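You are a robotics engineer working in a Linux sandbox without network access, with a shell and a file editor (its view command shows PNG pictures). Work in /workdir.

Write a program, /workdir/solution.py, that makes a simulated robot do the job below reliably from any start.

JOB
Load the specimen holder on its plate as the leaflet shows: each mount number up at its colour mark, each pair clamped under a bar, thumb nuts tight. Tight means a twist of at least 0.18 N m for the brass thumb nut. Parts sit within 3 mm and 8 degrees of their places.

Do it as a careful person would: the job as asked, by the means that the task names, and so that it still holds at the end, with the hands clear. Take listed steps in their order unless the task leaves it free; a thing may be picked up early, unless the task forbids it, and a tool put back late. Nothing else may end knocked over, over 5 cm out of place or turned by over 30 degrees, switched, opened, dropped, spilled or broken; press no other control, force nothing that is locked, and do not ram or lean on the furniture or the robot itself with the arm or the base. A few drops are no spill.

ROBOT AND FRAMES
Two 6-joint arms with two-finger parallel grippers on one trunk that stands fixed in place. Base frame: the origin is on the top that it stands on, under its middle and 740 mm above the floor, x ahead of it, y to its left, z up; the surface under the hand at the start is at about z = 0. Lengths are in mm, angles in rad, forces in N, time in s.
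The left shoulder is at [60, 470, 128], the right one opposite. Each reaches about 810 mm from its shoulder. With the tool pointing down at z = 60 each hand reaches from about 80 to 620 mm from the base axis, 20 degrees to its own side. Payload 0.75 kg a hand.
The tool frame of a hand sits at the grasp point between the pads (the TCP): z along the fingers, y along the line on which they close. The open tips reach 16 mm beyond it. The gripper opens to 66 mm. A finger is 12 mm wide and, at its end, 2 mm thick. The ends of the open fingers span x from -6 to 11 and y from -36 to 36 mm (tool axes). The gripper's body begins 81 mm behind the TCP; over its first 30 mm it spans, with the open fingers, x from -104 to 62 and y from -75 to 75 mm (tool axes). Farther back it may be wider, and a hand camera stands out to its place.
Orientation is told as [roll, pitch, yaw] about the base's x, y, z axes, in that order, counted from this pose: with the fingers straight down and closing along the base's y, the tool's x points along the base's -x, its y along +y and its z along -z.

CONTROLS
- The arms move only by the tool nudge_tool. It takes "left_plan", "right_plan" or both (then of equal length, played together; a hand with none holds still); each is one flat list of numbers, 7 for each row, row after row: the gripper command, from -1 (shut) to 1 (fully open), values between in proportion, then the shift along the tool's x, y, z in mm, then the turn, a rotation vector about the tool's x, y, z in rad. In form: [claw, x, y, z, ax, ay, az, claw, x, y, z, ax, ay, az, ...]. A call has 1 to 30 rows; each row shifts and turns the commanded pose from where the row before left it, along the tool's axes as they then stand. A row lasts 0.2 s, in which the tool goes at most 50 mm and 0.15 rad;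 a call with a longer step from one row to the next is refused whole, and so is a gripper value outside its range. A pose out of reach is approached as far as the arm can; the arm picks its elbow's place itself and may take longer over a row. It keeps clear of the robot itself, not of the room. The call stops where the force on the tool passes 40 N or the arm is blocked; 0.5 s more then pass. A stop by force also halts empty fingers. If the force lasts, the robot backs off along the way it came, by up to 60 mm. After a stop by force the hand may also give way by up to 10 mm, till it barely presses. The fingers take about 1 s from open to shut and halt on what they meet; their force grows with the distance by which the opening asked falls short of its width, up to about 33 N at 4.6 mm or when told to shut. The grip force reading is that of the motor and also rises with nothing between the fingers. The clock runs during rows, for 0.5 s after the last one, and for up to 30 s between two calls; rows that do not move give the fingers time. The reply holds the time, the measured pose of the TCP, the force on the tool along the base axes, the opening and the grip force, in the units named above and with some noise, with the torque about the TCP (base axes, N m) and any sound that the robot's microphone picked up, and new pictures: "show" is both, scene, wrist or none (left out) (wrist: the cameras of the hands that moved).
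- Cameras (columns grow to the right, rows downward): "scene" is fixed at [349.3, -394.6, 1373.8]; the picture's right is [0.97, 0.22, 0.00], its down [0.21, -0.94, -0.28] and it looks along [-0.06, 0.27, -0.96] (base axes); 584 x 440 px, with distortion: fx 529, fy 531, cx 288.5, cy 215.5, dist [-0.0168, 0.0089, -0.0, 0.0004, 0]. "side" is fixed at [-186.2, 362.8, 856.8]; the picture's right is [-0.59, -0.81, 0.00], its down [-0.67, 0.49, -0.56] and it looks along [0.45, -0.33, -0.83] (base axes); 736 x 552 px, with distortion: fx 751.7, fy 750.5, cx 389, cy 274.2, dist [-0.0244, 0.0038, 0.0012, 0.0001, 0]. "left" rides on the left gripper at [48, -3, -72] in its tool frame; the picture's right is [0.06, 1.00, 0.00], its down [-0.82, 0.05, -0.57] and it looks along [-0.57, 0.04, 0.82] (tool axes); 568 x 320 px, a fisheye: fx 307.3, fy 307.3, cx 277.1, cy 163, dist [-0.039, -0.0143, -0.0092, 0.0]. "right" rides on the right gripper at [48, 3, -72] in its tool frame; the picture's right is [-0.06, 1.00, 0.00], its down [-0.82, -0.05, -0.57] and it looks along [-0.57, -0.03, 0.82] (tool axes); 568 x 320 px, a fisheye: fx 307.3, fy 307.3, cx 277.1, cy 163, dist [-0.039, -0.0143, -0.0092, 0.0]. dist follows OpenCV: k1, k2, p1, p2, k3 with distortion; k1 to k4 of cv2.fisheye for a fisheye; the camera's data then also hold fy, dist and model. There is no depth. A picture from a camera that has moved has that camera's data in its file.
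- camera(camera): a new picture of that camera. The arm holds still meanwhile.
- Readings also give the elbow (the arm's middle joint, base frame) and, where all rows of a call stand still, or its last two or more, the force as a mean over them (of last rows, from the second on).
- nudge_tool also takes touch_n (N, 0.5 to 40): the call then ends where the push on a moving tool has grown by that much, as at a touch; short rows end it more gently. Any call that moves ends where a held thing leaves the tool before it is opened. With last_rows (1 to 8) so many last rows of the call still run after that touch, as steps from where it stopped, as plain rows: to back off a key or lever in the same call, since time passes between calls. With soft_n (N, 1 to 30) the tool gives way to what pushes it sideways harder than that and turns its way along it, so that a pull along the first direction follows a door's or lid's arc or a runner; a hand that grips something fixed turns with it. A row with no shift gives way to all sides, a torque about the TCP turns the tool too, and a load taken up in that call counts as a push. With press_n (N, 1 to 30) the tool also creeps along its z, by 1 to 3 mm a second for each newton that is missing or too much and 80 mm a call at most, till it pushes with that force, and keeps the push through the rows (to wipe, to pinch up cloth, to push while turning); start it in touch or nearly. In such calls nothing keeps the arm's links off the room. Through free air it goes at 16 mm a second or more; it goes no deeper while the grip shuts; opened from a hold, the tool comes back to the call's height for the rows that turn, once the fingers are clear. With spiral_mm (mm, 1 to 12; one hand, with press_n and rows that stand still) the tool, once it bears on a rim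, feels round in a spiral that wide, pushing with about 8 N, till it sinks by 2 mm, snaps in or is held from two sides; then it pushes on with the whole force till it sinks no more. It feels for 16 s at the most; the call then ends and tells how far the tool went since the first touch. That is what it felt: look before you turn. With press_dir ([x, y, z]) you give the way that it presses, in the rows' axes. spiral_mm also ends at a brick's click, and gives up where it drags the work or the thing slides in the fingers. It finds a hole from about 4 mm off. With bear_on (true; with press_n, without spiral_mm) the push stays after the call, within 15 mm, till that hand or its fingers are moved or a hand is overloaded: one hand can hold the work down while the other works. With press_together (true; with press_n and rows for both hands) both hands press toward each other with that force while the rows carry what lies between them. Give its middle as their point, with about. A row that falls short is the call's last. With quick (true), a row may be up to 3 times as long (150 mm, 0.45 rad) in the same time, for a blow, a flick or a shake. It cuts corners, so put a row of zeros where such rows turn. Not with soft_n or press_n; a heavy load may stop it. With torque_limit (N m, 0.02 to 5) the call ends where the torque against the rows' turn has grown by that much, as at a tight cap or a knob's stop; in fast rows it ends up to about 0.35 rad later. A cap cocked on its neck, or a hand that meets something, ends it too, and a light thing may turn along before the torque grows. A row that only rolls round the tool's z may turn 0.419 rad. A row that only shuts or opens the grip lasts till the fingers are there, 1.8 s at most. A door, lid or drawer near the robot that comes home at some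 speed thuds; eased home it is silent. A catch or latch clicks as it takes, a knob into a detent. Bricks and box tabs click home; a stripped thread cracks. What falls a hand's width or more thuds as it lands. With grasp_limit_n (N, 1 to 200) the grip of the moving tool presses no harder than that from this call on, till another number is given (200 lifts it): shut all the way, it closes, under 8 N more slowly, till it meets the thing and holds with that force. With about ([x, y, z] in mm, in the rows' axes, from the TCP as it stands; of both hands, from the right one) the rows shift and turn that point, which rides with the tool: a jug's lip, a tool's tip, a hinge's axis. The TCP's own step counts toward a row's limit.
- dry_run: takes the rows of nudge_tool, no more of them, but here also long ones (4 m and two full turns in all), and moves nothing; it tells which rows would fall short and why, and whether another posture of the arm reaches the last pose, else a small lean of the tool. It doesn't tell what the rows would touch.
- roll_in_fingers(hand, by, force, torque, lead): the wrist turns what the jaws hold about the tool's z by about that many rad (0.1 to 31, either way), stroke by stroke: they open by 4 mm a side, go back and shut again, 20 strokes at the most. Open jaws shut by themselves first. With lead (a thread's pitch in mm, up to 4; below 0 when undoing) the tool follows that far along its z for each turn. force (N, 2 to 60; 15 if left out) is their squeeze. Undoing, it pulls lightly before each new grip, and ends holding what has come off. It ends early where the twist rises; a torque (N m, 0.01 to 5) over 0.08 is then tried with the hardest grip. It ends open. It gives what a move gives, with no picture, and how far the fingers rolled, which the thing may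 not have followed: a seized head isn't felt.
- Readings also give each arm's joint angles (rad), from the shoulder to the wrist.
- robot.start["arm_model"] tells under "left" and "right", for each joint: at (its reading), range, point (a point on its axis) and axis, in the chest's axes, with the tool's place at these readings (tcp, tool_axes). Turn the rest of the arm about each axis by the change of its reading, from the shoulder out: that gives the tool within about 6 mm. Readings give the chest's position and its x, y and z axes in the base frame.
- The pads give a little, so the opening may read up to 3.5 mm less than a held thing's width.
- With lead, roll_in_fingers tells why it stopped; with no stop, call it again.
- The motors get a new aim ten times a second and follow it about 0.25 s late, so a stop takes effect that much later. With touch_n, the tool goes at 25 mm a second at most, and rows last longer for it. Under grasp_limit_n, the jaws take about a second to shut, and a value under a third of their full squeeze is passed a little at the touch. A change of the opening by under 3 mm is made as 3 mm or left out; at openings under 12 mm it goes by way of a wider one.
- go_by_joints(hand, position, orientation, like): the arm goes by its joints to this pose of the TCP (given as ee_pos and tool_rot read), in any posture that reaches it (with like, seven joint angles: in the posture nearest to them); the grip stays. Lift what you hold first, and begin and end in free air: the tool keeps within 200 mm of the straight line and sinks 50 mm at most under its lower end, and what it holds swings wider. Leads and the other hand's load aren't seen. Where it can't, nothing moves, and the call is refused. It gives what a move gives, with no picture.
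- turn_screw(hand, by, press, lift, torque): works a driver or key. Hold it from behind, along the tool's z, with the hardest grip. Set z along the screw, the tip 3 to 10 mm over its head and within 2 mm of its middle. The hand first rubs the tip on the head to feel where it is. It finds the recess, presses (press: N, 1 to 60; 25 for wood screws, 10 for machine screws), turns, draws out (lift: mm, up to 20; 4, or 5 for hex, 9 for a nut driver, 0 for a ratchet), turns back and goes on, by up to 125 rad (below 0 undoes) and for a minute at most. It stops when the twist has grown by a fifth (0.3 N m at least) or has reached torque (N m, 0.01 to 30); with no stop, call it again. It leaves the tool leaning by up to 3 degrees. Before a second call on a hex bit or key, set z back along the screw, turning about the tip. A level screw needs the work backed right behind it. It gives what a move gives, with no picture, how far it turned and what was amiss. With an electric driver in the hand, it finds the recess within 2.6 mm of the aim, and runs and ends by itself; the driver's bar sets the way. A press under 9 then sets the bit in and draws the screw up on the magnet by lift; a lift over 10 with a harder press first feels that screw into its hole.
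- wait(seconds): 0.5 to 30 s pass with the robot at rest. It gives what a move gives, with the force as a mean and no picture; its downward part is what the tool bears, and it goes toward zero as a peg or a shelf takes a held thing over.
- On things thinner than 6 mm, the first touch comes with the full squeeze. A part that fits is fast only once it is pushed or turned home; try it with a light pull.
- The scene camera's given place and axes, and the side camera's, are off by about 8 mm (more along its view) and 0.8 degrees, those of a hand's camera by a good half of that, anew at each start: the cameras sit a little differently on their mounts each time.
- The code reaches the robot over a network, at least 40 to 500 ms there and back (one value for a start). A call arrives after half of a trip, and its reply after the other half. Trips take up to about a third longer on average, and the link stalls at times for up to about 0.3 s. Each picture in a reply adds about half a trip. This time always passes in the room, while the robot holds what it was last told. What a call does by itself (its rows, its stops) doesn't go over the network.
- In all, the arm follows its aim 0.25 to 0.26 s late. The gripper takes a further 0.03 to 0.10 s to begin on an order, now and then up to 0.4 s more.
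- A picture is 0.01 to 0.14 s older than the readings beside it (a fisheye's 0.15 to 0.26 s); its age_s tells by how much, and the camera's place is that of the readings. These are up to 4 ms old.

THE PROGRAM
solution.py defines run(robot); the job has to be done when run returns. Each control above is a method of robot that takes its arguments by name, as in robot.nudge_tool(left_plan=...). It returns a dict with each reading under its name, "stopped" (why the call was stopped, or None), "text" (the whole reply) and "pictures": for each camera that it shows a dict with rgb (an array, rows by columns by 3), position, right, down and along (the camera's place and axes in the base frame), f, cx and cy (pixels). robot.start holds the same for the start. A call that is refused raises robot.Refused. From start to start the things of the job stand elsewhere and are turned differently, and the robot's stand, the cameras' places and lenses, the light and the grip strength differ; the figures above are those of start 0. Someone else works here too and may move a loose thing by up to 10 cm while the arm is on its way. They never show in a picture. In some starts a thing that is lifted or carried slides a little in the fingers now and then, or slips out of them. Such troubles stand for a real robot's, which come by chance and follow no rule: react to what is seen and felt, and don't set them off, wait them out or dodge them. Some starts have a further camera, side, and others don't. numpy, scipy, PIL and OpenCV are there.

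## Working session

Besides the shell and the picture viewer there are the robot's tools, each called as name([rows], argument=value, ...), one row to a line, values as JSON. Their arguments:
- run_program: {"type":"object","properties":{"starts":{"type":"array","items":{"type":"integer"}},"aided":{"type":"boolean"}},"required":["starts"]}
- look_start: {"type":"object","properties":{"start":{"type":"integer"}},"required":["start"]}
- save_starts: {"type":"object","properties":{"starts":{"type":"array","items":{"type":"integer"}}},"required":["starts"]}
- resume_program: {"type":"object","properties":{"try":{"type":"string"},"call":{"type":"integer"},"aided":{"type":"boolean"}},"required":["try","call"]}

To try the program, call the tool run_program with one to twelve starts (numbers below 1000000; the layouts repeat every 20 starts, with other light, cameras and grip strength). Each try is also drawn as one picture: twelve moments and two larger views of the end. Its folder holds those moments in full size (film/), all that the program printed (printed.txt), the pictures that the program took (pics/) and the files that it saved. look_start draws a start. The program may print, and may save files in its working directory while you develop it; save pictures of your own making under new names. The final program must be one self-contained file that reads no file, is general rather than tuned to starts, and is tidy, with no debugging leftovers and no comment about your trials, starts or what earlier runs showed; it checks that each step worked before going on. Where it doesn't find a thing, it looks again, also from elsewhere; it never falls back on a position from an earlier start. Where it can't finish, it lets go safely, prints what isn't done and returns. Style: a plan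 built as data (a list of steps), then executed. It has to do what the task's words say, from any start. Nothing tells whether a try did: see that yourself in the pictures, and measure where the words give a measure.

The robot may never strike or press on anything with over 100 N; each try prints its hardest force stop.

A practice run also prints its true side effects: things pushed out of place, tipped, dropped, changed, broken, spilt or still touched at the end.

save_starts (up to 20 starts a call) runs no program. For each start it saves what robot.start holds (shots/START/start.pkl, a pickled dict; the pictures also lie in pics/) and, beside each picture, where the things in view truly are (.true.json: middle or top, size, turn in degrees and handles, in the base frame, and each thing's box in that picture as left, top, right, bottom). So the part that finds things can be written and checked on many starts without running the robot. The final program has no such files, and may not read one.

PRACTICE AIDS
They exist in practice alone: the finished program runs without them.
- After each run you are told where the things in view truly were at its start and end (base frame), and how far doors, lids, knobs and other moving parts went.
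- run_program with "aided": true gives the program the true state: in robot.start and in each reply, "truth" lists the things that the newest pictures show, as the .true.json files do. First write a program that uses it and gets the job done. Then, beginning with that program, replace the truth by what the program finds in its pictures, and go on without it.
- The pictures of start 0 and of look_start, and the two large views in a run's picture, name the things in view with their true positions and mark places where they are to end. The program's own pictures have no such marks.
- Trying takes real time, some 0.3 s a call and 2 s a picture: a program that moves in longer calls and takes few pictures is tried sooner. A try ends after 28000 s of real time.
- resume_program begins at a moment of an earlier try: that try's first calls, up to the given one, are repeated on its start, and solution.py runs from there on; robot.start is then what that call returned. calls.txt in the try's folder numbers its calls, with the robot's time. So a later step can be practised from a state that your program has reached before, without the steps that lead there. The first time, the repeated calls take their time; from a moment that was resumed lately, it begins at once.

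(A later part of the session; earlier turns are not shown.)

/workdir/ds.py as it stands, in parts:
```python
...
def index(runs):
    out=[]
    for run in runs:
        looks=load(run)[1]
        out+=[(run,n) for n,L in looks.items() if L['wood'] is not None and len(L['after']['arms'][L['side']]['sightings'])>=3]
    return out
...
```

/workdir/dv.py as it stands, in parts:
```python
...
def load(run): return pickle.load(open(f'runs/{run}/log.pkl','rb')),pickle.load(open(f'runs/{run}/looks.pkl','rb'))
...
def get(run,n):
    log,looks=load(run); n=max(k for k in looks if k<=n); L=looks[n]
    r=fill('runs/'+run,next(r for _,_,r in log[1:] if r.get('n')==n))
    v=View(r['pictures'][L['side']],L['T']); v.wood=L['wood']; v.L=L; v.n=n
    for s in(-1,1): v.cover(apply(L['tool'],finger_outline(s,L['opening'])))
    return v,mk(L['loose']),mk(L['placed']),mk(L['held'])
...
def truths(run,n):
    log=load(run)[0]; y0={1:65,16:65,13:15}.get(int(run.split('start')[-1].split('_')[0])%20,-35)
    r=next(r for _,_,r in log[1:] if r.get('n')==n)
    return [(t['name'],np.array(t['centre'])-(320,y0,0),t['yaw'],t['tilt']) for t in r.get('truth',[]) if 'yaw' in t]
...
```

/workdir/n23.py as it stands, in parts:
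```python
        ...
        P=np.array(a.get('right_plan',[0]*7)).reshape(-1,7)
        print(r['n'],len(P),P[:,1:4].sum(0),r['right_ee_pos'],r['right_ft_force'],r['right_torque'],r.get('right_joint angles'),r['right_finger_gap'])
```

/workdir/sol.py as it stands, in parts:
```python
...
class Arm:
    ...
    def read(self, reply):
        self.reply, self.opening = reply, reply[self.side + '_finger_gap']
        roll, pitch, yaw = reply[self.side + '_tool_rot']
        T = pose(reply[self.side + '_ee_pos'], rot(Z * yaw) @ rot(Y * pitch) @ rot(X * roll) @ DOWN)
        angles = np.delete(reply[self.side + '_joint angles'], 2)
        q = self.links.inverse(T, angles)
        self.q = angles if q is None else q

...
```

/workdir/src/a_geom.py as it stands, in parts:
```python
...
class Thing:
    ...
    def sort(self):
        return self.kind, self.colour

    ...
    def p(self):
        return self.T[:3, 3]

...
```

View /workdir/v/m.png

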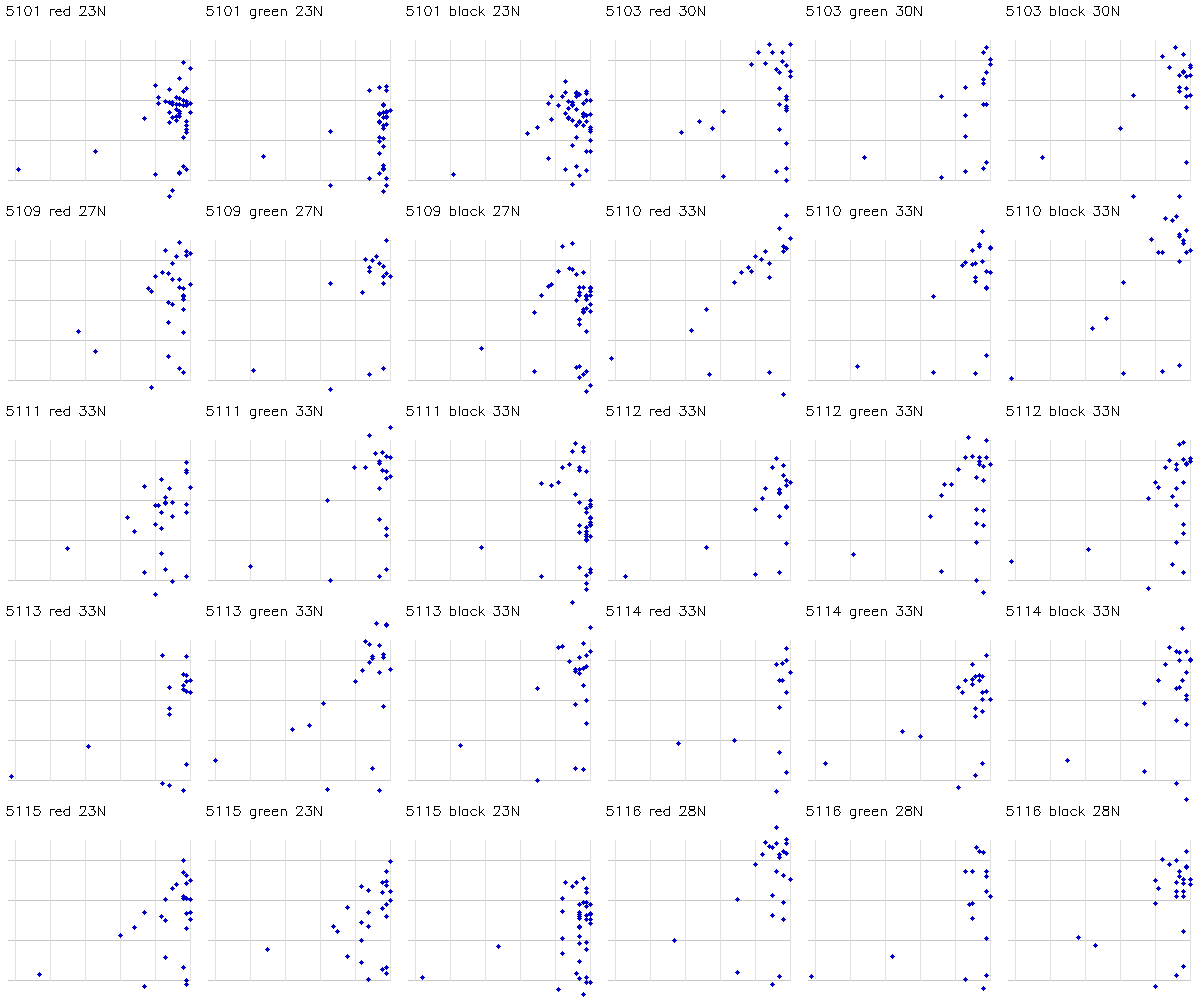

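```bash
cd /workdir && python - <<'E'
from dv import *
run='041_start5118'
for name,a,r in load(run)[0][1:]:
    n=r.get('n',0)
    if 572<=n<=587:
        tr=truths(run,n); f=lambda k:[(t[1],t[2],t[3]) for t in tr if k in t[0] and (k=='disc' or np.linalg.norm(t[1][:2]-(20,33))<25)]
        print(n,name[:5],r.get('right_ee_pos'),r.get('right_ft_force'),f('disc'),f('nut'))
import glob,re
rows=[]; grips={}
for fn in sorted(glob.glob('runs/0[34]*/out.txt')):
    L=open(fn).read().split('\n')
    g=[float(l.split()[-1]) for l in L if 'gripped' in l]
    if g: grips[fn.split('start')[1][:-8]]=np.median(g)
    for i,l in enumerate(L):
        if '   first ' in l:
            v=re.findall(r'-?\d+\.?\d*(?:e-?\d+)?',l[l.index('first'):]); v=list(map(float,v)); p=list(map(float,re.findall(r'-?\d+\.?\d*(?:e-?\d+)?',L[i-1][L[i-1].index('lower'):])))
            rows.append((fn[5:-8],v[0],v[0]-v[3],np.hypot(v[1],v[2]),p[-1],v[6],v[10] if len(v)>10 else np.nan))
print(len(rows)); A=np.array([r[1:] for r in rows]); print(np.nanpercentile(A,[0,1,5,25,50,75,95,99,100],axis=0))
for r in rows:
    if r[2]<0.9 or r[3]>2: print(r[0],np.array(r[1:]))
print(np.sort(list(grips.values())))
E
```

```text
572 nudge [342.6, -8.0, 95.0] [-0.2, -1.4, 0.6] [(array([-1.,  0., 45.]), -91.0, 0)] [(array([21., 33., 82.]), -149.0, 1)]
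573 nudge [341.1, -7.1, 90.6] [-0.2, 0.9, 1.2] [(array([-1.,  0., 45.]), -91.0, 0)] [(array([19., 34., 78.]), -149.0, 0)]
574 nudge [340.9, -7.6, 85.0] [3.2, 4.1, 2.6] [(array([-1.,  0., 45.]), -91.0, 0)] [(array([19., 33., 72.]), -149.0, 0)]
575 nudge [342.1, -8.6, 84.8] [-0.1, -1.1, -5.1] [(array([ 0., -1., 45.]), -90.0, 0)] [(array([20., 33., 72.]), -114.0, 0)]
576 nudge [340.6, -7.9, 85.9] [1.4, 2.3, -4.9] [(array([-1., -1., 45.]), -90.0, 0)] [(array([19., 33., 73.]), -154.0, 0)]
577 nudge [338.3, -10.4, 96.4] [-3.1, -4.7, -10.7] [(array([-1., -1., 52.]), -90.0, 5)] [(array([16., 30., 82.]), -154.0, 5)]
578 nudge [338.2, -3.0, 105.1] [-1.0, -1.1, -6.1] [(array([ 8.,  5., 58.]), -77.0, 11)] [(array([17., 38., 91.]), -147.0, 11)]
579 camer None None [(array([ 8.,  5., 58.]), -77.0, 11)] [(array([17., 38., 91.]), -147.0, 11)]
580 nudge [338.7, -8.9, 105.6] [-0.6, -0.5, -3.7] [(array([ 3., -2., 57.]), -83.0, 10)] [(array([15., 30., 90.]), -146.0, 10)]
581 nudge [338.5, -10.8, 104.7] [3.0, 5.4, -6.1] [(array([ 1., -3., 56.]), -85.0, 9)] [(array([15., 29., 89.]), -146.0, 9)]
582 nudge [336.3, -13.2, 110.4] [3.4, 5.0, -1.5] [(array([ 0.,  0., 45.]), -90.0, 0)] [(array([13., 26., 95.]), -145.0, 10)]
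583 nudge [336.4, -12.6, 105.1] [0.1, 1.0, 0.6] [(array([ 0.,  0., 45.]), -90.0, 0)] [(array([13., 27., 89.]), -146.0, 10)]
584 nudge [338.1, -9.9, 101.4] [-4.3, -5.2, -1.4] [(array([ 0.,  0., 45.]), -90.0, 0)] [(array([15., 29., 86.]), -146.0, 10)]
585 camer None None [(array([ 0.,  0., 45.]), -90.0, 0)] [(array([15., 29., 86.]), -146.0, 10)]
586 nudge [321.7, -36.9, 101.5] [0.5, 1.3, 1.0] [(array([ 0.,  0., 45.]), -90.0, 0)] []
587 nudge [322.7, -38.0, 104.5] [3.6, 4.1, -0.1] [(array([ 0.,  0., 45.]), -90.0, 0)] []
116
[[ 2.78 -0.02  0.09 -2.   -7.2  68.  ]
 [ 4.28  0.21  0.11 -0.77 -6.04 71.  ]
 [ 4.59  0.64  0.13  0.38 -2.25 72.  ]
 [ 5.07  0.94  0.3   3.9   1.5  72.  ]
 [ 5.44  1.25  0.52  5.95  3.15 72.  ]
 [ 5.99  1.65  0.75  7.8   5.2  72.  ]
 [ 7.01  2.42  1.23  9.83  8.95 72.  ]
 [ 7.75  3.11  1.91 11.24  9.88 72.  ]
 [ 8.09  3.57  2.23 11.7  10.3  74.  ]]
030_start20 [ 5.56  0.8   0.21  5.7   9.8  72.  ]
030_start21 [ 6.05  0.92  2.23  4.5   3.2  72.  ]
030_start22 [ 5.02  0.83  0.22  6.    1.2  72.  ]
030_start25 [ 5.45  0.84  0.31  6.7   4.5  72.  ]
030_start28 [ 5.11  0.72  0.25 10.1   4.8  72.  ]
030_start28 [ 5.56  0.7   0.3   7.   -0.1  72.  ]
031_start1002 [ 5.08  0.59  0.57  6.5   1.3  72.  ]
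031_start1005 [ 2.78  0.81  0.51  1.8   0.9  72.  ]
031_start1005 [ 5.48  0.28  0.91 -2.   -0.2  72.  ]
036_start4006 [ 4.85  0.9   0.52  5.7   1.   72.  ]
036_start4009 [ 4.6   0.49  0.7   2.9  -1.   72.  ]
036_start4013 [ 6.11  0.72  0.34 11.3   7.3  72.  ]
036_start4013 [ 5.46  0.71  0.75  6.8   5.1  72.  ]
038_start1003 [ 5.74 -0.02  1.96  8.5   3.8  74.  ]
040_start1003 [ 5.52  0.79  1.03  6.6  -0.6  72.  ]
040_start4016 [ 5.19  0.79  0.7   8.6   4.1  72.  ]
041_start5101 [ 5.12  0.66  0.94  3.9  -2.2  72.  ]
041_start5103 [ 4.85  0.88  0.32  6.1   3.9  72.  ]
041_start5109 [ 5.49  0.9   0.57  6.7   2.4  72.  ]
041_start5110 [ 4.72  0.79  0.51 -0.6  -6.2  72.  ]
041_start5113 [ 5.29  0.77  0.6   3.8   2.8  72.  ]
041_start5113 [ 4.94  0.71  0.67  1.3   1.3  72.  ]
041_start5114 [ 4.76  0.8   0.5   2.6   3.5  72.  ]
041_start5115 [ 4.76  0.6   0.41  4.9   2.1  72.  ]
041_start5115 [ 5.78  0.73  0.29  8.1   1.1  72.  ]
041_start5118 [ 4.25  0.2   1.02  2.6  -5.1  72.  ]
[20.9  20.95 21.   22.   22.05 22.8  22.95 23.15 23.9  24.   24.1  25.   25.1  26.   26.1  26.9  26.95 27.1  28.1  28.1  29.   29.9  30.   30.   30.9  31.   31.1  32.   32.85 32.9  32.9  32.95 33.
 33.   33.   33.   33.   33.   33.   33.   33.   33.   33.   33.   33.   33.   33.   33.05 33.05 33.1  33.1  33.1  33.1  33.1  33.1  33.1  33.2  33.4 ]
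```

```bash
cd /workdir && cat > n34.py <<'E'
from tq import *
import glob
A=[]
for fn in sorted(glob.glob('runs/0[34]*/out.txt')):
    L=open(fn).read().split('\n')
    for l in L:
        if '   first ' in l:
            v=list(map(float,re.findall(r'-?\d+\.?\d*(?:e-?\d+)?',l[l.index('first'):]))); A.append(v[3])
print(np.sort(A)[[0,1,2,len(A)//2,-6,-5,-4,-3,-2,-1]])
for fn in sorted(glob.glob('runs/0[234]*/out.txt')):
    L=open(fn).read().split('\n')
    g=[float(l.split()[-1]) for l in L if 'gripped' in l]
    if g and np.median(g)<24.5: print(fn[5:-8],np.median(g),sum('wrench' in l for l in L))
E
python n34.py; grep "wrench\|run down\|STEP nut tight" runs/041_start5101/out.txt | grep -v "run down 2.8" | cut -c1-150 | sed 's/  */ /g'
```

```text
[1.94 1.97 2.65 4.15 5.54 5.66 5.74 5.76 5.77 6.79]
020_start2 22.8 0
031_start1005 24.0 0
031_start1018 24.1 0
032_start2013 20.9 0
033_start3007 22.0 0
036_start4000 22.95 0
036_start4017 21.0 0
038_start3005 22.05 0
040_start4005 23.9 0
040_start4016 20.95 0
041_start5101 23.15 23
041_start5115 22.8 18
[263 504] STEP nut tight over the red pair
[285 541] run down 2.78 -0.01 0.022 [0.9, -1.8, 4.9] 24.7 22.6
[304 562] run down 2.78 0.01 0.03 [1.0, -1.8, 0.2] 24.7 23.5
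[323 582] run down 2.76 -0.03 0.03 [3.7, -4.6, 0.0] 24.6 22.3
[341 602] run down 2.79 -0.03 0.03 [-1.4, -0.8, 0.5] 24.6 23.3
[359 622] run down 2.79 -0.0 0.03 [2.8, -4.0, -2.1] 24.6 22.9
[375 640] run down 1.65 0.2 0.032 [-1.1, 1.0, 0.1] 24.6 23.0
[386 653] wrench [0.16 0.17 0.17 0.19 0.16 0.11] [ 0.62 -1.18 0.01] [-0.9, 3.0, -0.1] 24.8
[395 662] wrench [0.14 0.16 0.16 0.12] [ 0.16 -0.81 -0.07] [0.7, -0.5, 0.9] 24.7
[405 672] wrench [0.13 0.16 0.15 0.18 0.12 0.16] [-0.46 -0.89 0.11] [0.9, -2.2, 1.4] 24.8
[415 682] wrench [0.14 0.14 0.17 0.22 0.13 0.16] [-0.09 -0.71 -0.12] [-0.4, 1.6, 0.5] 24.8
[426 694] wrench [0.08 0.17 0.19 0.26 0.19 0.15] [-1.93 -0.92 0.5 ] [1.5, -1.0, 4.7] 24.8
[437 705] wrench [0.09 0.11 0.12 0.2 0.15 0.16] [-2.49 -0.98 -0.42] [1.0, 0.1, -0.6] 24.8
[449 717] wrench [0.1 0.09 0.16 0.25 0.14 0.16] [-1.62 -0.7 -0.21] [1.0, -3.0, -0.9] 24.8
[487 788] STEP nut tight over the green pair
[510 824] run down 2.79 -0.0 0.012 [0.6, -0.8, -0.3] 24.8 23.2
[529 845] run down 2.79 -0.0 0.016 [-2.2, 3.0, -0.2] 24.8 23.4
[547 865] run down 2.79 -0.02 0.018 [2.9, -4.3, -0.1] 24.7 23.4
[602 926] run down 2.78 0.1 0.023 [-1.7, 1.3, 0.6] 24.7 23.2
[607 934] run down -2.41 0.2 0.023 [2.3, -5.0, 1.1] 24.7 23.1
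[614 941] wrench [0.21 0.12 0.07] [-1.03 -0.26 -0.41] [1.2, -1.0, 0.1] 24.7
[622 950] wrench [0.14 0.12 0.08] [-0.73 -0.26 -0.2 ] [3.3, -4.8, -0.6] 24.6
[630 959] wrench [0.14 0.06 0.08] [-1.35 -0.41 -0.21] [0.9, -1.7, -0.2] 24.5
[638 967] wrench [0.13 0.1 0.11] [-0.82 -0.14 0.13] [4.5, -6.2, 0.7] 24.7
[649 978] wrench [0.14 0.16 0.1 0.01] [-1.07 -0.28 -1.1 ] [-2.0, 2.7, -0.1] 24.6
[658 988] wrench [0.17 0.13 0.14] [ 0.28 -0.12 0.1 ] [-0.4, 0.8, 2.9] 24.7
[666 996] wrench [0.15 0.11 0.15] [ 0.29 -0.11 0.01] [-2.2, 2.3, 1.1] 24.8
[673 1003] wrench [0.21 0.2 0.15] [ 0.3 -0.11 -0.09] [1.6, -1.6, 0.7] 24.8
[710 1080] STEP nut tight over the black pair
[732 1117] run down 2.78 0.02 0.023 [-0.6, -0.4, 2.2] 24.8 23.4
[751 1139] run down 2.76 -0.03 0.022 [-2.4, 2.9, 0.3] 24.8 22.6
[769 1159] run down 2.74 -0.0 0.026 [1.9, -2.7, -1.1] 24.7 23.1
[788 1180] run down 2.79 -0.03 0.029 [-0.7, 1.4, -0.6] 24.7 23.0
[807 1201] run down 2.76 -0.02 0.029 [1.4, -2.2, 0.0] 24.6 23.1
[825 1221] run down 1.72 0.17 0.027 [1.4, -1.5, 2.6] 24.6 23.9
[838 1236] wrench [0.12 0.18 0.16 0.18 0.22 0.19 0.14] [-1.95 -1.19 -0.31] [2.5, -1.2, 1.0] 24.8
[851 1250] wrench [0.13 0.13 0.15 0.17 0.17 0.12] [-1.56 -0.73 -0.48] [1.5, -1.9, 0.0] 24.8
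[863 1262] wrench [0.16 0.06 0.17 0.16 0.19 0.19 0.15] [-1.27 -0.74 -0.41] [1.6, -2.6, 0.2] 24.8
[874 1273] wrench [0.11 0.08 0.18 0.12 0.19 0.12 0.12] [-0.02 -0.89 -0.06] [-1.2, 0.3, -3.2] 24.8
[886 1285] wrench [0.14 0.11 0.14 0.13 0.16 0.19 0.17 0.14] [-1.81 -1.15 -0.39] [3.0, -2.3, 0.7] 24.8
[893 1292] wrench [0.19 0.12 0.04] [ 0.4 -0.99 -0.19] [-1.5, 1.8, 1.2] 25.0
[901 1301] wrench [0.14 0.1 0.07] [-0.72 -0.87 0.15] [0.7, -1.1, -0.6] 25.0
[908 1309] wrench [0.17 0.1 0.1 ] [ 0.71 -0.5 0.18] [-1.1, 1.1, 1.5] 24.8
```

```bash
cd /workdir && ls && cat build.sh && wc -l src/*.py && cat src/f_job.py
```

```text
A.pkl
VS.pkl
__pycache__
ba.pkl
bak
brass.pkl
build.sh
crop.py
dev.py
devhead.py
ds.py
dv.py
e.py
ed.py
exp
exp_cal.py
faces.pkl
faces2.pkl
final.py
index.pkl
kin.py
lg.sh
mont.py
n1.py
n10.py
n11.py
n12.py
n13.py
n14.py
n15.py
n16.py
n17.py
n18.py
n19.py
n2.py
n20.py
n21.py
n22.py
n23.py
n24.py
n25.py
n26.py
n27.py
n28.py
n29.py
n3.py
n30.py
n31.py
n32.py
n33.py
n34.py
n4.py
n5.py
n6.py
n7.py
n8.py
n9.py
ortho.py
pics
pics.py
plot.py
r1.py
r2.py
rec.py
resume.txt
runs
shift.py
shots
sol.py
solution.py
solution_prev.py
src
start0
sumry.py
t1.py
t10.py
t2.py
t3.py
t4.py
t5.py
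t6.py
t7.py
t8.py
t9.py
tq.py
u1.py
u10.py
u11.py
u12.py
u13.py
u14.py
u15.py
u16.py
u17.py
u2.py
u3.py
u4.py
u5.py
u6.py
u7.py
u8.py
u9.py
v
vis0.py
#!/bin/bash
# sol.py: development build with logging; final.py: clean build
cd /workdir; cat src/[a-z]_*.py devhead.py > sol.py; cat src/[a-z]_*.py | grep -v '#dev$' > final.py
python -m py_compile sol.py final.py
case "$1" in dev) cp sol.py solution.py;; final) cp final.py solution.py;; esac
  339 src/a_geom.py
  176 src/b_view.py
  355 src/c_arm.py
  284 src/d_parts.py
  280 src/e_station.py
  582 src/f_job.py
 2016 total


# ---------------------------------------------------------------- handling

@dataclass(frozen=True)
class Handling:
    width: float  # between the pads
    grip: float  # how far over its origin it is gripped
    foot: float  # how far under its origin it ends
    entry: float  # how far it slides into its seat
    grips: int  # degrees between the ways to grip it
    turns: int  # degrees between the ways it fits its seat
    leans: tuple = (0, -12, 12, -20, 20)  # of the fingers against its axis, as it goes in
    makeshifts: tuple = ()  # how far along its x and z the grip may be moved where the usual one has no room


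HANDLING = {'disc': Handling(24, 24.5, 0, 16, 15, 360),
            'mount': Handling(30, 6.5, 11, 9, 15, 15, makeshifts=((0, -6.5), (0, -13))),
            'bar': Handling(16, 1.5, 5, 17, 180, 180, makeshifts=tuple((x, 0) for x in (-9, 9, -17, 17, -24, 24))),
            'nut': Handling(26, 2, 7.5, 7, 15, 15, (0,))}
PAD = np.array([0.5, 0, 11.5])  # the spot between the pads that comes to the gripped spot
STRAIGHT = {kind: inv(hand_pose(Z * how.grip) @ pose(-PAD)) for kind, how in HANDLING.items()}  # plain holds
ON_AXIS, MID_PAD = np.array([0, 0, 11.5]), np.array([2.2, 0, 11])  # such spots to spin a nut, and to twist it hard
HOVER = pose((10, 0, -32))  # from where the hand looks at what it is about to take
TIPS = sorted(range(-30, 31, 6), key=abs) + [-90, 90, -80, 80, -100, 100]  # degrees from upright to leave a part at
SWING = 2.8  # how far the wrist rolls either way to turn a nut
PITCH, STARTED = 1.0, 5.2  # the thread's, and how far over its seat a nut is after its first turn
SEATED, FIRM, TIGHT = 0.08, 0.13, 0.18  # twists of a nut, N m


@dataclass(frozen=True, eq=False)
class Step:
    """What is to be done with a part of a sort at a seat on the board (the disc) or on the disc (all others)."""
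    name: str
    action: str
    sort: tuple
    seat: np.ndarray


PLAN = [Step('disc onto the pins', 'put', ('disc', 'steel'), pose(Z * PLATE_TOP))]
PLAN += [Step(f'{c} mount {i + 1} into its pocket', 'put', ('mount', c), pose(p + Z * (LEDGE + 11)))
         for c in MARKS for i, p in enumerate(POCKETS[c])]
PLAN += [Step(f'bar over the {c} pair', 'put', ('bar', 'black'), flat(p + Z * (LEDGE + 27), MARKS[c] + np.pi / 2))
         for c, p in STUDS.items()]
PLAN += [Step(f'nut {what} over the {c} pair', action, ('nut', 'brass'), pose(p + Z * (LEDGE + 39.5)))
         for c, p in STUDS.items() for action, what in (('put', 'onto the stud'), ('tighten', 'tight'))]


def is_upright(part):
    return tilt_of(part.T) < 9 * DEG


def is_askew(hold):
    return tilt_of(hold) < 159 * DEG


def by_its_faces(hold):
    """Whether it is a hold on a bar that stood on its narrow side."""
    return abs(hold[1, 2]) > 0.7


def width_of(part, hold):
    return 10 if by_its_faces(hold) else HANDLING[part.kind].width


class Job(Station):

    def __init__(self, robot):
        super().__init__(robot)
        self.done = {}  # the names of the steps that are done, with their parts

    # -- choosing how to move a part

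    def strain(self, arm, T, part, width, stroke, spare=0, wrist=0.0):
        """How awkward it is for the hand to take or leave a part at this pose; infinite if it cannot.

        Each finger needs room for its stroke. With spare, the part may also sit in them a little other than planned.
        """
        stretch = max(arm.stretch(T), arm.stretch(shifted(T, Z * 45)))
        if T[2, 2] > -0.6 or stretch > 0.99 - 0.015 * spare:
            return np.inf
        hand = hand_points(width + 2 * stroke, stroke)
        P = apply(T, hand)
        room = self.room(P, part)
        q = arm.joints_for(T, 0.99) if room.min() > 1.2 * spare - 0.2 else None
        if q is None or not (arm.reaches(shifted(T, Z * 65), q) and arm.reaches(T @ HOVER, q)):
            return np.inf
        by_leaflet = LEAFLET.distance(np.vstack([P, apply(T @ HOVER, hand)])).min()
        if by_leaflet < 4 or q[2] > 2.68 or abs(q[3]) > 1.3 or q[4] < 0.6:
            return np.inf
        overhang = 0.04 * (AROUND.distance(P) < 4) @ np.maximum(1, -30 - hand[:, 2])
        crowding = np.sum(np.maximum(0, 7 - room) ** 2) + 0.3 * max(0, 22 - by_leaflet) ** 2 + overhang
        bending = 2 * (arm.links.roll_sense * q[5] - wrist) ** 2 + 20 * q[3] ** 2 + 200 * max(0, 0.9 - q[4]) ** 2
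        return crowding + bending + 30 * (1 + T[2, 2]) + 800 * max(0, stretch - 0.94)

    def grasps(self, arm, part, leans):
        """The ways for an arm to take a part, the best first: strain, tool pose in the part's frame, lean."""
        how, ways, top = HANDLING[part.kind], [], np.eye(4)
        if part.kind == 'bar' and abs(part.T[2, 1]) > 0.7:
            top = pose(R=rot(-X * np.copysign(np.pi / 2, part.T[2, 1]))) @ pose(3 * Z)
        grips = [(x, z, shallow) for shallow in (0, 2, 4) for x, z in ((0, 0), *how.makeshifts)]
        for lean, turn in itertools.product(leans, range(0, 360, how.grips)):
            for x, z, shallow in (grip for grip in grips if not (is_upright(part) and grip[1])):
                grasp = top @ hand_pose((x, 0, how.grip + z), turn * DEG, lean * DEG) @ pose(-PAD - Z * shallow)
                T = part.T @ grasp
                if abs(T[2, 1]) > (0.72 if part.kind == 'bar' else 0.5) or T[2, 2] > -0.6 or arm.stretch(T) > 1:
                    break
                strain = self.strain(arm, T, part, width_of(part, inv(grasp)), 6, spare=1)
                if strain < np.inf:
                    strain += 150 * sum(alike(T, tried, 20, 35) for tried in arm.in_vain)
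                    ways.append((strain + 100 * T[2, 1] ** 2 + 3 * abs(lean) + 4 * abs(x) + 40 * shallow, grasp, lean))
                    break
        return sorted(ways, key=lambda way: way[0])

    def placing(self, arm, part, hold, seat, period, tips=(0,), **terms):
        """The least strain of leaving a part at a seat, and the part's pose for it in the seat's frame.

        It may be turned by any multiple of the period, and tipped by one of the given angles: so little that it
        falls upright or, as a last resort, onto its side and facing so that it can be taken anew.
        """
        best, foot, width = (np.inf, None), HANDLING[part.kind].foot, width_of(part, hold)
        for tip in tips:
            tipped, lying = part.at(pose(R=rot((X if by_its_faces(hold) else hold[1, :3]) * tip * DEG))), abs(tip) > 45
            tipped.T[2, 3] = -foot - tipped.points[:, 2].min()
            risk = 3 * abs(wrap(tip, 90)) + 300 * lying
            if risk < best[0] and apply(tipped.T @ inv(hold), hand_points(width))[:, 2].min() > -foot - 3:
                for turn in range(0, 360, period):
                    offset = flat((0, 0, 0), turn * DEG) @ tipped.T
                    strain = risk + self.strain(arm, seat @ offset @ inv(hold), part, width, 4, **terms)
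                    if lying and strain < best[0]:
                        strain += self.slant(arm, part, seat @ offset)
                    best = min(best, (strain, offset), key=lambda b: b[0])
        return best

    def slant(self, arm, part, T):
        """The strain of taking a part that lies on its side at T, with the hand leaning toward its top."""
        top = np.arctan2(T[1, 2], T[0, 2])
        hands = [hand_pose(T[:3, 3], top + turn, lean * DEG) @ pose(-PAD) for turn, lean in ((0, 40), (np.pi, -40))]
        return min(self.strain(arm, hand, part, HANDLING[part.kind].width, 6) for hand in hands)

    def free_spots(self, part):
        """Upright poses at which a part may be left for the while, the nearest first."""
        foot, things = HANDLING[part.kind].foot, [t for t in self.loose if t is not part]
        spots = [flat((x, y, BOARD_TOP + foot), np.pi / 2)
                 for x in (-111, -65, -20, 25, 70) for y in range(-360, 361, 20)
                 if x < -100 or y < -120 or 250 < y < 290 and part.kind != 'bar']
        spots = [T for T in spots + [flat((0, 195, RACK_TOP + foot))] * (part.kind == 'disc')
                 if BARE.clearance(part.at(T).points) > -1 and BARE.carries(part.at(T).points, T[:3, 3], 1)
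                 and all(t.distance(part.at(T).points).min() > (8 if part.kind == 'disc' else 22) for t in things)]
        return sorted(spots, key=lambda T: np.linalg.norm(T[:3, 3] - part.p))

    def stopover(self, arm, part, hold, takers=(), bound=np.inf):
        """The least strain, under the bound, of leaving a part where one of the takers reaches it; and the spot."""
        best, askew, tried = (bound, None), is_askew(hold), 0
        for spot in self.free_spots(part):
            over = hand_pose(spot[:3, 3] + Z * 60)
            stretch = min((other.stretch(over) for other in takers if not askew), default=0)
            cost = np.linalg.norm(spot[:3, 3] - part.p) / 12 + 900 * max(0, stretch - 0.93)
            may_roll_off = askew and part.kind != 'bar' and (spot[0, 3] < -100 or spot[1, 3] < -345)
            if stretch < 0.97 and cost < best[0] and not may_roll_off and tried < 4:
                cost += self.leaving(arm, part, hold, spot, spare=1)[0]
                best, tried = min(best, (cost, spot), key=lambda b: b[0]), tried + (cost < np.inf)
        return best

    def leaving(self, arm, part, hold, spot, **terms):
        """As placing, for a spot on the board; there the finger tips may touch down first."""
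        tips = (-44, 44) if by_its_faces(hold) else TIPS if is_askew(hold) else (0,)
        return self.placing(arm, part, hold, shifted(spot, 3 * Z), HANDLING[part.kind].grips, tips, **terms)

    def takers(self, part, seat):
        """The arms that can put an upright part into a seat."""
        how = HANDLING[part.kind]
        return [arm for arm in self.arms.values()
                if self.placing(arm, part, STRAIGHT[part.kind], seat, min(how.turns, how.grips), spare=1)[0] < np.inf]

    def choose(self, parts, seat, daring=False):
        """The part, arm and grasp to go on with, and a spot on the way if it cannot go straight to its seat; or None.

        With daring, which is tried last, even a part that stands upright may be taken at any lean.
        """
        ways = []
        for part, arm in itertools.product(parts, self.arms.values()):
            how = HANDLING[part.kind]
            grasps = self.grasps(arm, part, how.leans if is_upright(part) and not daring else range(-180, 180, 10))
            if how.turns == how.grips == 15:  # round: its turn in the hand does not matter at the seat
                grasps = {lean: (strain, grasp, lean) for strain, grasp, lean in reversed(grasps)}.values()
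            extra = 100 * max(0, 0.7 - part.score) + 500 * part.doubted + 5 * (arm.side not in self.busy)
            ways += [(strain + extra, part, arm, grasp, lean) for strain, grasp, lean in grasps]
        ways.sort(key=lambda way: way[0])
        best, choice = np.inf, None
        for strain, part, arm, grasp, lean in ways:
            if strain < best and abs(lean) <= max(how.leans):
                strain += self.placing(arm, part, inv(grasp), seat, how.turns, spare=1)[0]
                if strain < best:
                    best, choice = strain, (part, arm, grasp, None)
        takers = {part: [] if choice else self.takers(part, seat) for part in parts}
        for strain, part, arm, grasp, lean in ways:
            if strain < best and takers[part]:
                cost, spot = self.stopover(arm, part, inv(grasp), takers[part], best - strain)
                if spot is not None:
                    best, choice = strain + cost, (part, arm, grasp, spot)
        return choice if choice or daring else self.choose(parts, seat, daring=True)

    # -- taking and leaving

    def pick(self, arm, part, grasp):
        """Takes a part, unless a close look shows it other than it seemed."""
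        width, seemed = width_of(part, inv(grasp)), part.T
        for attempt in range(2):
            arm.grip = width + 12
            self.travel(arm, seemed @ grasp @ HOVER)
            self.look(arm)
            if attempt or part in self.in_view or part not in self.loose:
                break
            self.search(part.p, lambda: part in self.in_view or part not in self.loose)
        T = part.T @ grasp
        log(' pick', part.kind, part.colour, part.p, round(part.score, 2), 'change', gap(part.T, seemed)[:3], gap(part.T, seemed)[3:] / DEG, truth(part))  #dev
        if part not in self.loose or not alike(part.T, seemed, 8, 10) or self.strain(arm, T, part, width, 6) == np.inf:
            return False
        arm.move(T @ pose(-Z * 18), T @ pose(-Z * 4), pace=10)
        if not alike(arm.tool, T @ pose(-Z * 4), 10, 4):
            raise Trouble('something is in the way of the hand')
        arm.settle(T, 1.3)
        log('   at', gap(T, arm.tool)[:3])  #dev
        arm.set_grip(0)
        log('   gripped', arm.opening, arm.reply[arm.side + '_grasp_force'])  #dev
        self.forget(part)
        if not -5 < arm.opening - width < 2:
            raise Trouble('the fingers did not close on it')
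        self.held, self.hold = part, inv(arm.tool) @ part.T
        self.hold[1, 3] -= apply(self.hold @ grasp, PAD)[1]
        return True

    def carry(self, arm, T):
        """Takes the held part to a pose and looks from there."""
        self.travel(arm, T @ inv(self.hold))
        self.check_grip(arm)
        return self.look(arm)

    def check_grip(self, arm):
        if arm.opening < width_of(self.held, self.hold) - 6:
            self.lost, self.held = self.held.at(arm.tool @ self.hold), None
            raise Trouble('it slipped out of the fingers')

    def let_go(self, arm, width):
        """Opens the fingers as far as there is room, and draws the hand back."""
        roomy = self.room(apply(arm.tool, hand_points(width + 12))).min() > 1.5
        arm.set_grip(width + (12 if roomy else 7))
< truncated lines 366-395 >
        push = -unit(unit(normal * (1, 1, 0)) + 0.6 * Z)
        ways = [(arm, [hand_pose(rim + push * way, yaw * DEG) @ pose(-TIP * Z) for way in (-14, 5, 16)])
                for arm in self.arms.values() for yaw in range(0, 360, 30)]
        strains = [sum(self.strain(arm, T, part, 0, 0) for T in poses) for arm, poses in ways]
        if min(strains) == np.inf:
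            return False
        arm, poses = ways[np.argmin(strains)]
        arm.set_grip(0)
        self.travel(arm, shifted(poses[0], 25 * Z))
        arm.settle(poses[0], 1.5)
        self.forget(part)
        self.lost = part
        arm.move(*poses[1:], pace=4, trust=0)
        log('prodded', gap(arm.tool, poses[-1])[:3], arm.reply[arm.side + '_ft_force'], truth(part))  #dev
        arm.retreat()
        return True

    def fetch(self, step):
        """Gets a part for this step into a hand that can put it in its seat."""
        for _ in range(10):
            parts, seat = self.find(step.sort), self.host().T @ step.seat
            on_plate = [part for part in parts if np.abs(part.p[:2]).max() < PLATE_HALF]  # these are in the way
            choice = self.choose(on_plate, seat)
            if choice is None and any(map(self.prod, on_plate)):
                continue
            choice = choice or self.choose(parts, seat)
            if choice is None:
                for part in parts:
                    part.doubted = True
                break
            part, arm, grasp, spot = choice
            log('choose', arm.side, part.p, round(tilt_of(part.T) / DEG), 'hand', round(180 - tilt_of(part.T @ grasp) / DEG), 'lean', round(180 - tilt_of(grasp) / DEG), spot is not None and spot[:3, 3])  #dev
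            arm.in_vain.append(part.T @ grasp)
            if self.pick(arm, part, grasp):
                arm.in_vain.pop()
                if spot is None:
                    return arm
                self.set_down(arm, spot)
        raise Trouble('it cannot be got hold of')

    # -- putting parts in

    def host(self):
        """What the next part goes onto."""
        return self.placed[0] if self.placed else BOARD

    def sight_host(self, view):
        """The pose of what the next part goes onto, as this view shows it."""
        seen = self.host().at(self.host().T)
        match = align(view, seen, self.others(self.host()), spread(1.5, np.array([0.4, 0.4, 1])))
        log('   host', match.hits, round(match.share, 2), gap(seen.T, self.host().T)[:3], gap(seen.T, self.host().T)[3:] / DEG)  #dev
        return seen.T if match.share > 0.5 and match.hits > 40 else self.host().T

    def line_up(self, arm, step):
        """Brings the held part close over its seat, and tells where that is."""
        part, how = self.held, HANDLING[self.held.kind]
        seat = self.host().T @ step.seat
        nearly_home = shifted(seat, 2 * Z)  # from there it may be left to sink by itself
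        offset = self.placing(arm, part, self.hold, nearly_home, how.turns, wrist=-SWING * (part.kind == 'nut'))[1]
        if offset is None:
            raise Trouble('the hand has no room at its seat')
        above = max(how.entry + 12, PLATE_TOP + STUD_TOP + 16 + how.foot - seat[2, 3] if self.placed else 0)
        view = self.carry(arm, shifted(seat @ offset, Z * above))
        for _ in range(3):
            goal = self.sight_host(view) @ step.seat @ offset
            if np.linalg.norm(self.miss(arm, goal)[:2]) < 3 and self.miss(arm, goal)[2] < how.entry + 15:
                break
            arm.settle(shifted(goal, Z * self.miss(arm, goal)[2]) @ inv(self.hold), 2.5)
            arm.move(shifted(goal, Z * (how.entry + 11)) @ inv(self.hold), pace=10)
            view = self.look(arm)
        return goal

    def miss(self, arm, goal):
        return gap(arm.tool @ self.hold, goal)

    def lower(self, arm, goal, height, trust=0.0):
        """Takes the held part to that height over the goal, and tells by how much it stays higher."""
        arm.move(shifted(goal, Z * height) @ inv(self.hold), pace=5, trust=trust)
        log('   lower', height, self.miss(arm, goal)[:3], self.miss(arm, goal)[3:] / DEG, arm.reply[arm.side + '_ft_force'])  #dev
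        return self.miss(arm, goal)[2] - height

    def approach(self, arm, goal):
        """Lowers the held part to just over the mouth of its seat, in steps that each correct the one before."""
        entry = HANDLING[self.held.kind].entry
        for height in (8, 5.5, 3.5, 2.5, 2):
            if self.lower(arm, goal, entry + height, 0.5) > 4 + height:
                raise Trouble('something is in the way at its seat')
            if height < 4 and np.linalg.norm(self.miss(arm, goal)[:2]) < 0.8:
                break

    def slide_in(self, arm, goal):
        """Slides the held part into its seat, with a wiggle where it catches, and tells if it got home."""
        entry = HANDLING[self.held.kind].entry
        for height in (entry - 5, -4):
            lag = self.lower(arm, goal, height)
            for radius in (2, 3.5, 5):
                if lag < (3 if height > 0 else 5.5):
                    break
                arm.wiggle(radius)
                lag = self.miss(arm, goal)[2] - height
                log('   wiggled', radius, self.miss(arm, goal)[:3], arm.reply[arm.side + '_ft_force'])  #dev
            if lag > (3.5 if height > 0 else 6.5):
                return False
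        return True

    def start_thread(self, arm, goal):
        """Sets the held nut on its stud and turns it, and tells if the thread drew it down."""
        self.lower(arm, goal, HANDLING['nut'].entry - 2.5)
        before = self.miss(arm, goal)[2]
        arm.roll(SWING)
        miss = self.miss(arm, goal)
        log('   first', before, miss[:3], arm.reply[arm.side + '_ft_force'], arm.twist, truth(self.held))  #dev
        if before - miss[2] > 0.5 and np.linalg.norm(miss[:2]) < 2.5:
            return True
        arm.roll(-SWING)
        return False

    def insert(self, step):
        """Gets a part and leaves it in its seat; tells which arm and part it was."""
        arm = self.fetch(step)
        kind = self.held.kind
        for _ in range(4):
            goal = self.line_up(arm, step)
            self.approach(arm, goal)
            if self.start_thread(arm, goal) if kind == 'nut' else self.slide_in(arm, goal):
                part, self.held = self.held, None
                return arm, part
            arm.move(shifted(arm.tool, Z * (HANDLING[kind].entry + 14 - self.miss(arm, goal)[2])), pace=8)
        raise Trouble('it does not go into its seat')

    def put(self, step):
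        """Puts a part into its seat and makes sure that it sits there."""
        kind = step.sort[0]
        place = self.host().T @ shifted(step.seat, Z * STARTED * (kind == 'nut'))
        caught = [t for t in self.find(step.sort) if kind == 'nut' and np.linalg.norm(t.p - place[:3, 3]) < 9]
        arm, part = (self.arms[min(self.busy)], caught[0]) if caught else self.insert(step)
        part.T = place
        self.placed.append(part)
        if caught:  # the thread may hold it, so it is not lifted off again
            self.loose.remove(part)
        else:
            self.let_go(arm, HANDLING[kind].width)
        if not self.confirm(arm, part):
            self.placed.remove(part)
            self.lost = part
            raise Trouble('it is not at its place')
        return part

    def sits(self, view, part):
        """Where the view shows a placed part, if that is at its place."""
        others = self.others(part)
        place = part.T if part.kind == 'disc' else self.sight_host(view) @ inv(self.host().T) @ part.T
        seen = part.at(place)
        match = align(view, seen, others, spread(2, np.array([2, 2, 5])))
        off = gap(seen.T, place)
        log(' sits', part.kind, match.hits, round(match.quality, 2), off[:3], off[3:] / DEG, truth(part))  #dev
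        there = np.linalg.norm(off[:2]) < 2.5 and abs(off[2]) < 4.5 and np.linalg.norm(off[3:]) < 6.5 * DEG
        looks_right = match.quality > 0.5 and has_colour(view, seen, others) and not is_reversed(view, seen, others)
        return seen.T if there and looks_right else None

    def confirm(self, arm, part):
        """Whether a placed part is at its place, by looks from other sides if need be."""
        for yaw in (None, 0, -90, 90):
            if yaw is None or self.visit(arm, gaze(part.p, 70, yaw * DEG)):
                seen = self.sits(self.look(arm), part)
                if seen is not None:
                    part.T = flat((*seen[:2, 3], PLATE_TOP), yaw_of(seen)) if part.kind == 'disc' else part.T
                    return True
        return False

    # -- tightening

    def regrip(self, arm, nut, spot):
        """Opens the fingers round a nut, winds the wrist back and takes the nut again at a spot of the pads."""
        how = HANDLING['nut']
        arm.set_grip(how.width + 9)
        around = lambda spot: hand_pose(nut + Z * how.grip, yaw_of(arm.tool) + np.pi) @ pose(-spot)
        if np.linalg.norm(gap(around(ON_AXIS), arm.tool)[:2]) > 3:
            arm.move(around(ON_AXIS), pace=8)
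        arm.roll(-SWING)
        T = around(spot)
        arm.move(T, pace=8)
        arm.settle(T, 1.3)
        log('   regrip', gap(arm.tool, T)[:3])  #dev
        arm.set_grip(0)
        if not -4 < arm.opening - how.width < 2:
            raise Trouble('the fingers did not close on the nut')

    def run_down(self, arm, free):
        """Turns the gripped nut as far as the wrist goes, and tells if it came to a stop before that.

        The twists of the nut running free are gathered in free, as the wrist's own friction.
        """
        twist = 0.0
        for _ in range(60):
            arm.roll(min(arm.wrist + (0.1 if twist > SEATED else 0.41), SWING))
            twist = arm.twist - np.median(free)
            free += [arm.twist] * bool(twist < SEATED)
            if twist > FIRM or arm.wrist > SWING - 0.1:
                log('   run down', round(arm.wrist, 2), round(twist, 2), round(np.median(free), 3), arm.reply[arm.side + '_ft_force'], arm.opening, arm.reply[arm.side + '_grasp_force'])  #dev
                return twist > FIRM
        raise Trouble('the wrist does not turn')

    def wrench(self, arm, friction):
        """Twists the gripped nut till the twist grows no more or the pads wander, and tells the most it was."""
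        twists, start = [], arm.tool
        while len(twists) < 12 and np.linalg.norm(gap(arm.tool, start)[:2]) < 2.5:
            arm.roll(arm.wrist + (0.08 if twists else 0.18))
            twists.append(arm.twist - friction)
            if max(twists) > FIRM and np.argmax(twists) < len(twists) - 2:
                break
        log('   wrench', np.array(twists), gap(arm.tool, start)[:3] @ arm.tool[:3, :3], arm.reply[arm.side + '_ft_force'], arm.opening)  #dev
        return max(twists)

    def tighten(self, step):
        """Turns a nut down stroke by stroke, then takes it anew and twists it till it has proved tight."""
        seat = self.host().T @ step.seat
        nut = min(self.placed, key=lambda part: np.linalg.norm(part.p - seat[:3, 3]))
        ways = [(*self.placing(arm, nut, STRAIGHT['nut'], seat, 15, wrist=-SWING), arm) for arm in self.arms.values()]
        _, offset, arm = min(ways, key=lambda way: way[0] + 20 * (way[2].side not in self.busy))
        if offset is None:
            raise Trouble('the hand has no room at the nut')
        arm.grip = HANDLING['nut'].width + 9
        self.travel(arm, shifted(nut.T @ offset, 32 * Z) @ inv(STRAIGHT['nut']))
        there = (self.sight_host(self.look(arm)) @ step.seat)[:3, 3]
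        arm.settle(shifted(arm.tool, (there - apply(arm.tool, PAD)) * (1, 1, 0)), 2)
        free, peaks, seated = [0.03], [], False
        for _ in range(22):
            self.regrip(arm, there + Z * (nut.p[2] - seat[2, 3]), MID_PAD if seated else ON_AXIS)
            if seated:
                peaks.append(self.wrench(arm, np.median(free)))
                seated = max(peaks[-2:]) > FIRM
            else:
                seated = self.run_down(arm, free)
            log('     ', round(nut.p[2] - seat[2, 3], 1), truth(nut))  #dev
            nut.T = shifted(nut.T, -Z * min(PITCH * (arm.wrist + SWING) / (2 * np.pi), nut.p[2] - seat[2, 3]))
            if sum(peak > TIGHT + 0.03 for peak in peaks) > 2 or sum(peak > FIRM for peak in peaks) > 7:
                break
        self.let_go(arm, HANDLING['nut'].width)
        if max(peaks, default=0) < TIGHT:
            raise Trouble('the nut does not get tight')
        nut.T = seat
        if not self.confirm(arm, nut):
            raise Trouble('the nut is not down on its bar')
        return nut

    # -- the whole job

    def recover(self):
        """Frees the hand after trouble: it draws back, and puts down what it still holds."""
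        for arm in [self.arms[side] for side in self.busy]:
            arm.back_off(arm.grip if self.held or arm.opening < 5 else min(OPEN, arm.opening + 9))
            for _ in range(3):
                if self.held:
                    with suppress(Trouble):
                        self.check_grip(arm)
                        self.held.T = arm.tool @ self.hold
                        spot = self.stopover(arm, self.held, self.hold)[1]
                        if spot is not None:
                            self.set_down(arm, spot)
            if self.held:
                self.abandon(arm)

    def abandon(self, arm):
        """Lowers the held part onto whatever is under it, and leaves it there."""
        part, self.held = self.held, None
        with suppress(Trouble):
            for _ in range(60):
                goal = shifted(arm.tool, -4 * Z)
                arm.move(goal, trust=0)
                if arm.tool[2, 3] > goal[2, 3] + 3:
                    break
        self.lost = part.at(arm.tool @ self.hold)
        arm.back_off(width_of(part, self.hold) + 9)

    def to_do(self):
        return [step for step in PLAN if step.name not in self.done]

    def run(self):
        failures = Counter()
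        try:
            self.get_bearings()
            while self.to_do() and failures[self.to_do()[0]] < 4:
                step = self.to_do()[0]
                log('STEP', step.name); mark(self)  #dev
                try:
                    self.done[step.name] = getattr(self, step.action)(step)
                    self.start_afresh()
                except Trouble as trouble:
                    print(f'{step.name}: {trouble}')
                    log('TROUBLE', trouble, self.lost and (self.lost.p, truth(self.lost)))  #dev
                    failures[step] += 1
                    self.recover()
        except Trouble as trouble:
            print(trouble)
        for side in sorted(self.busy):
            with suppress(Trouble):
                self.park(self.arms[side])
        for step in self.to_do():
            print('Not done:', step.name)


def run(robot):
    Job(robot).run()
```

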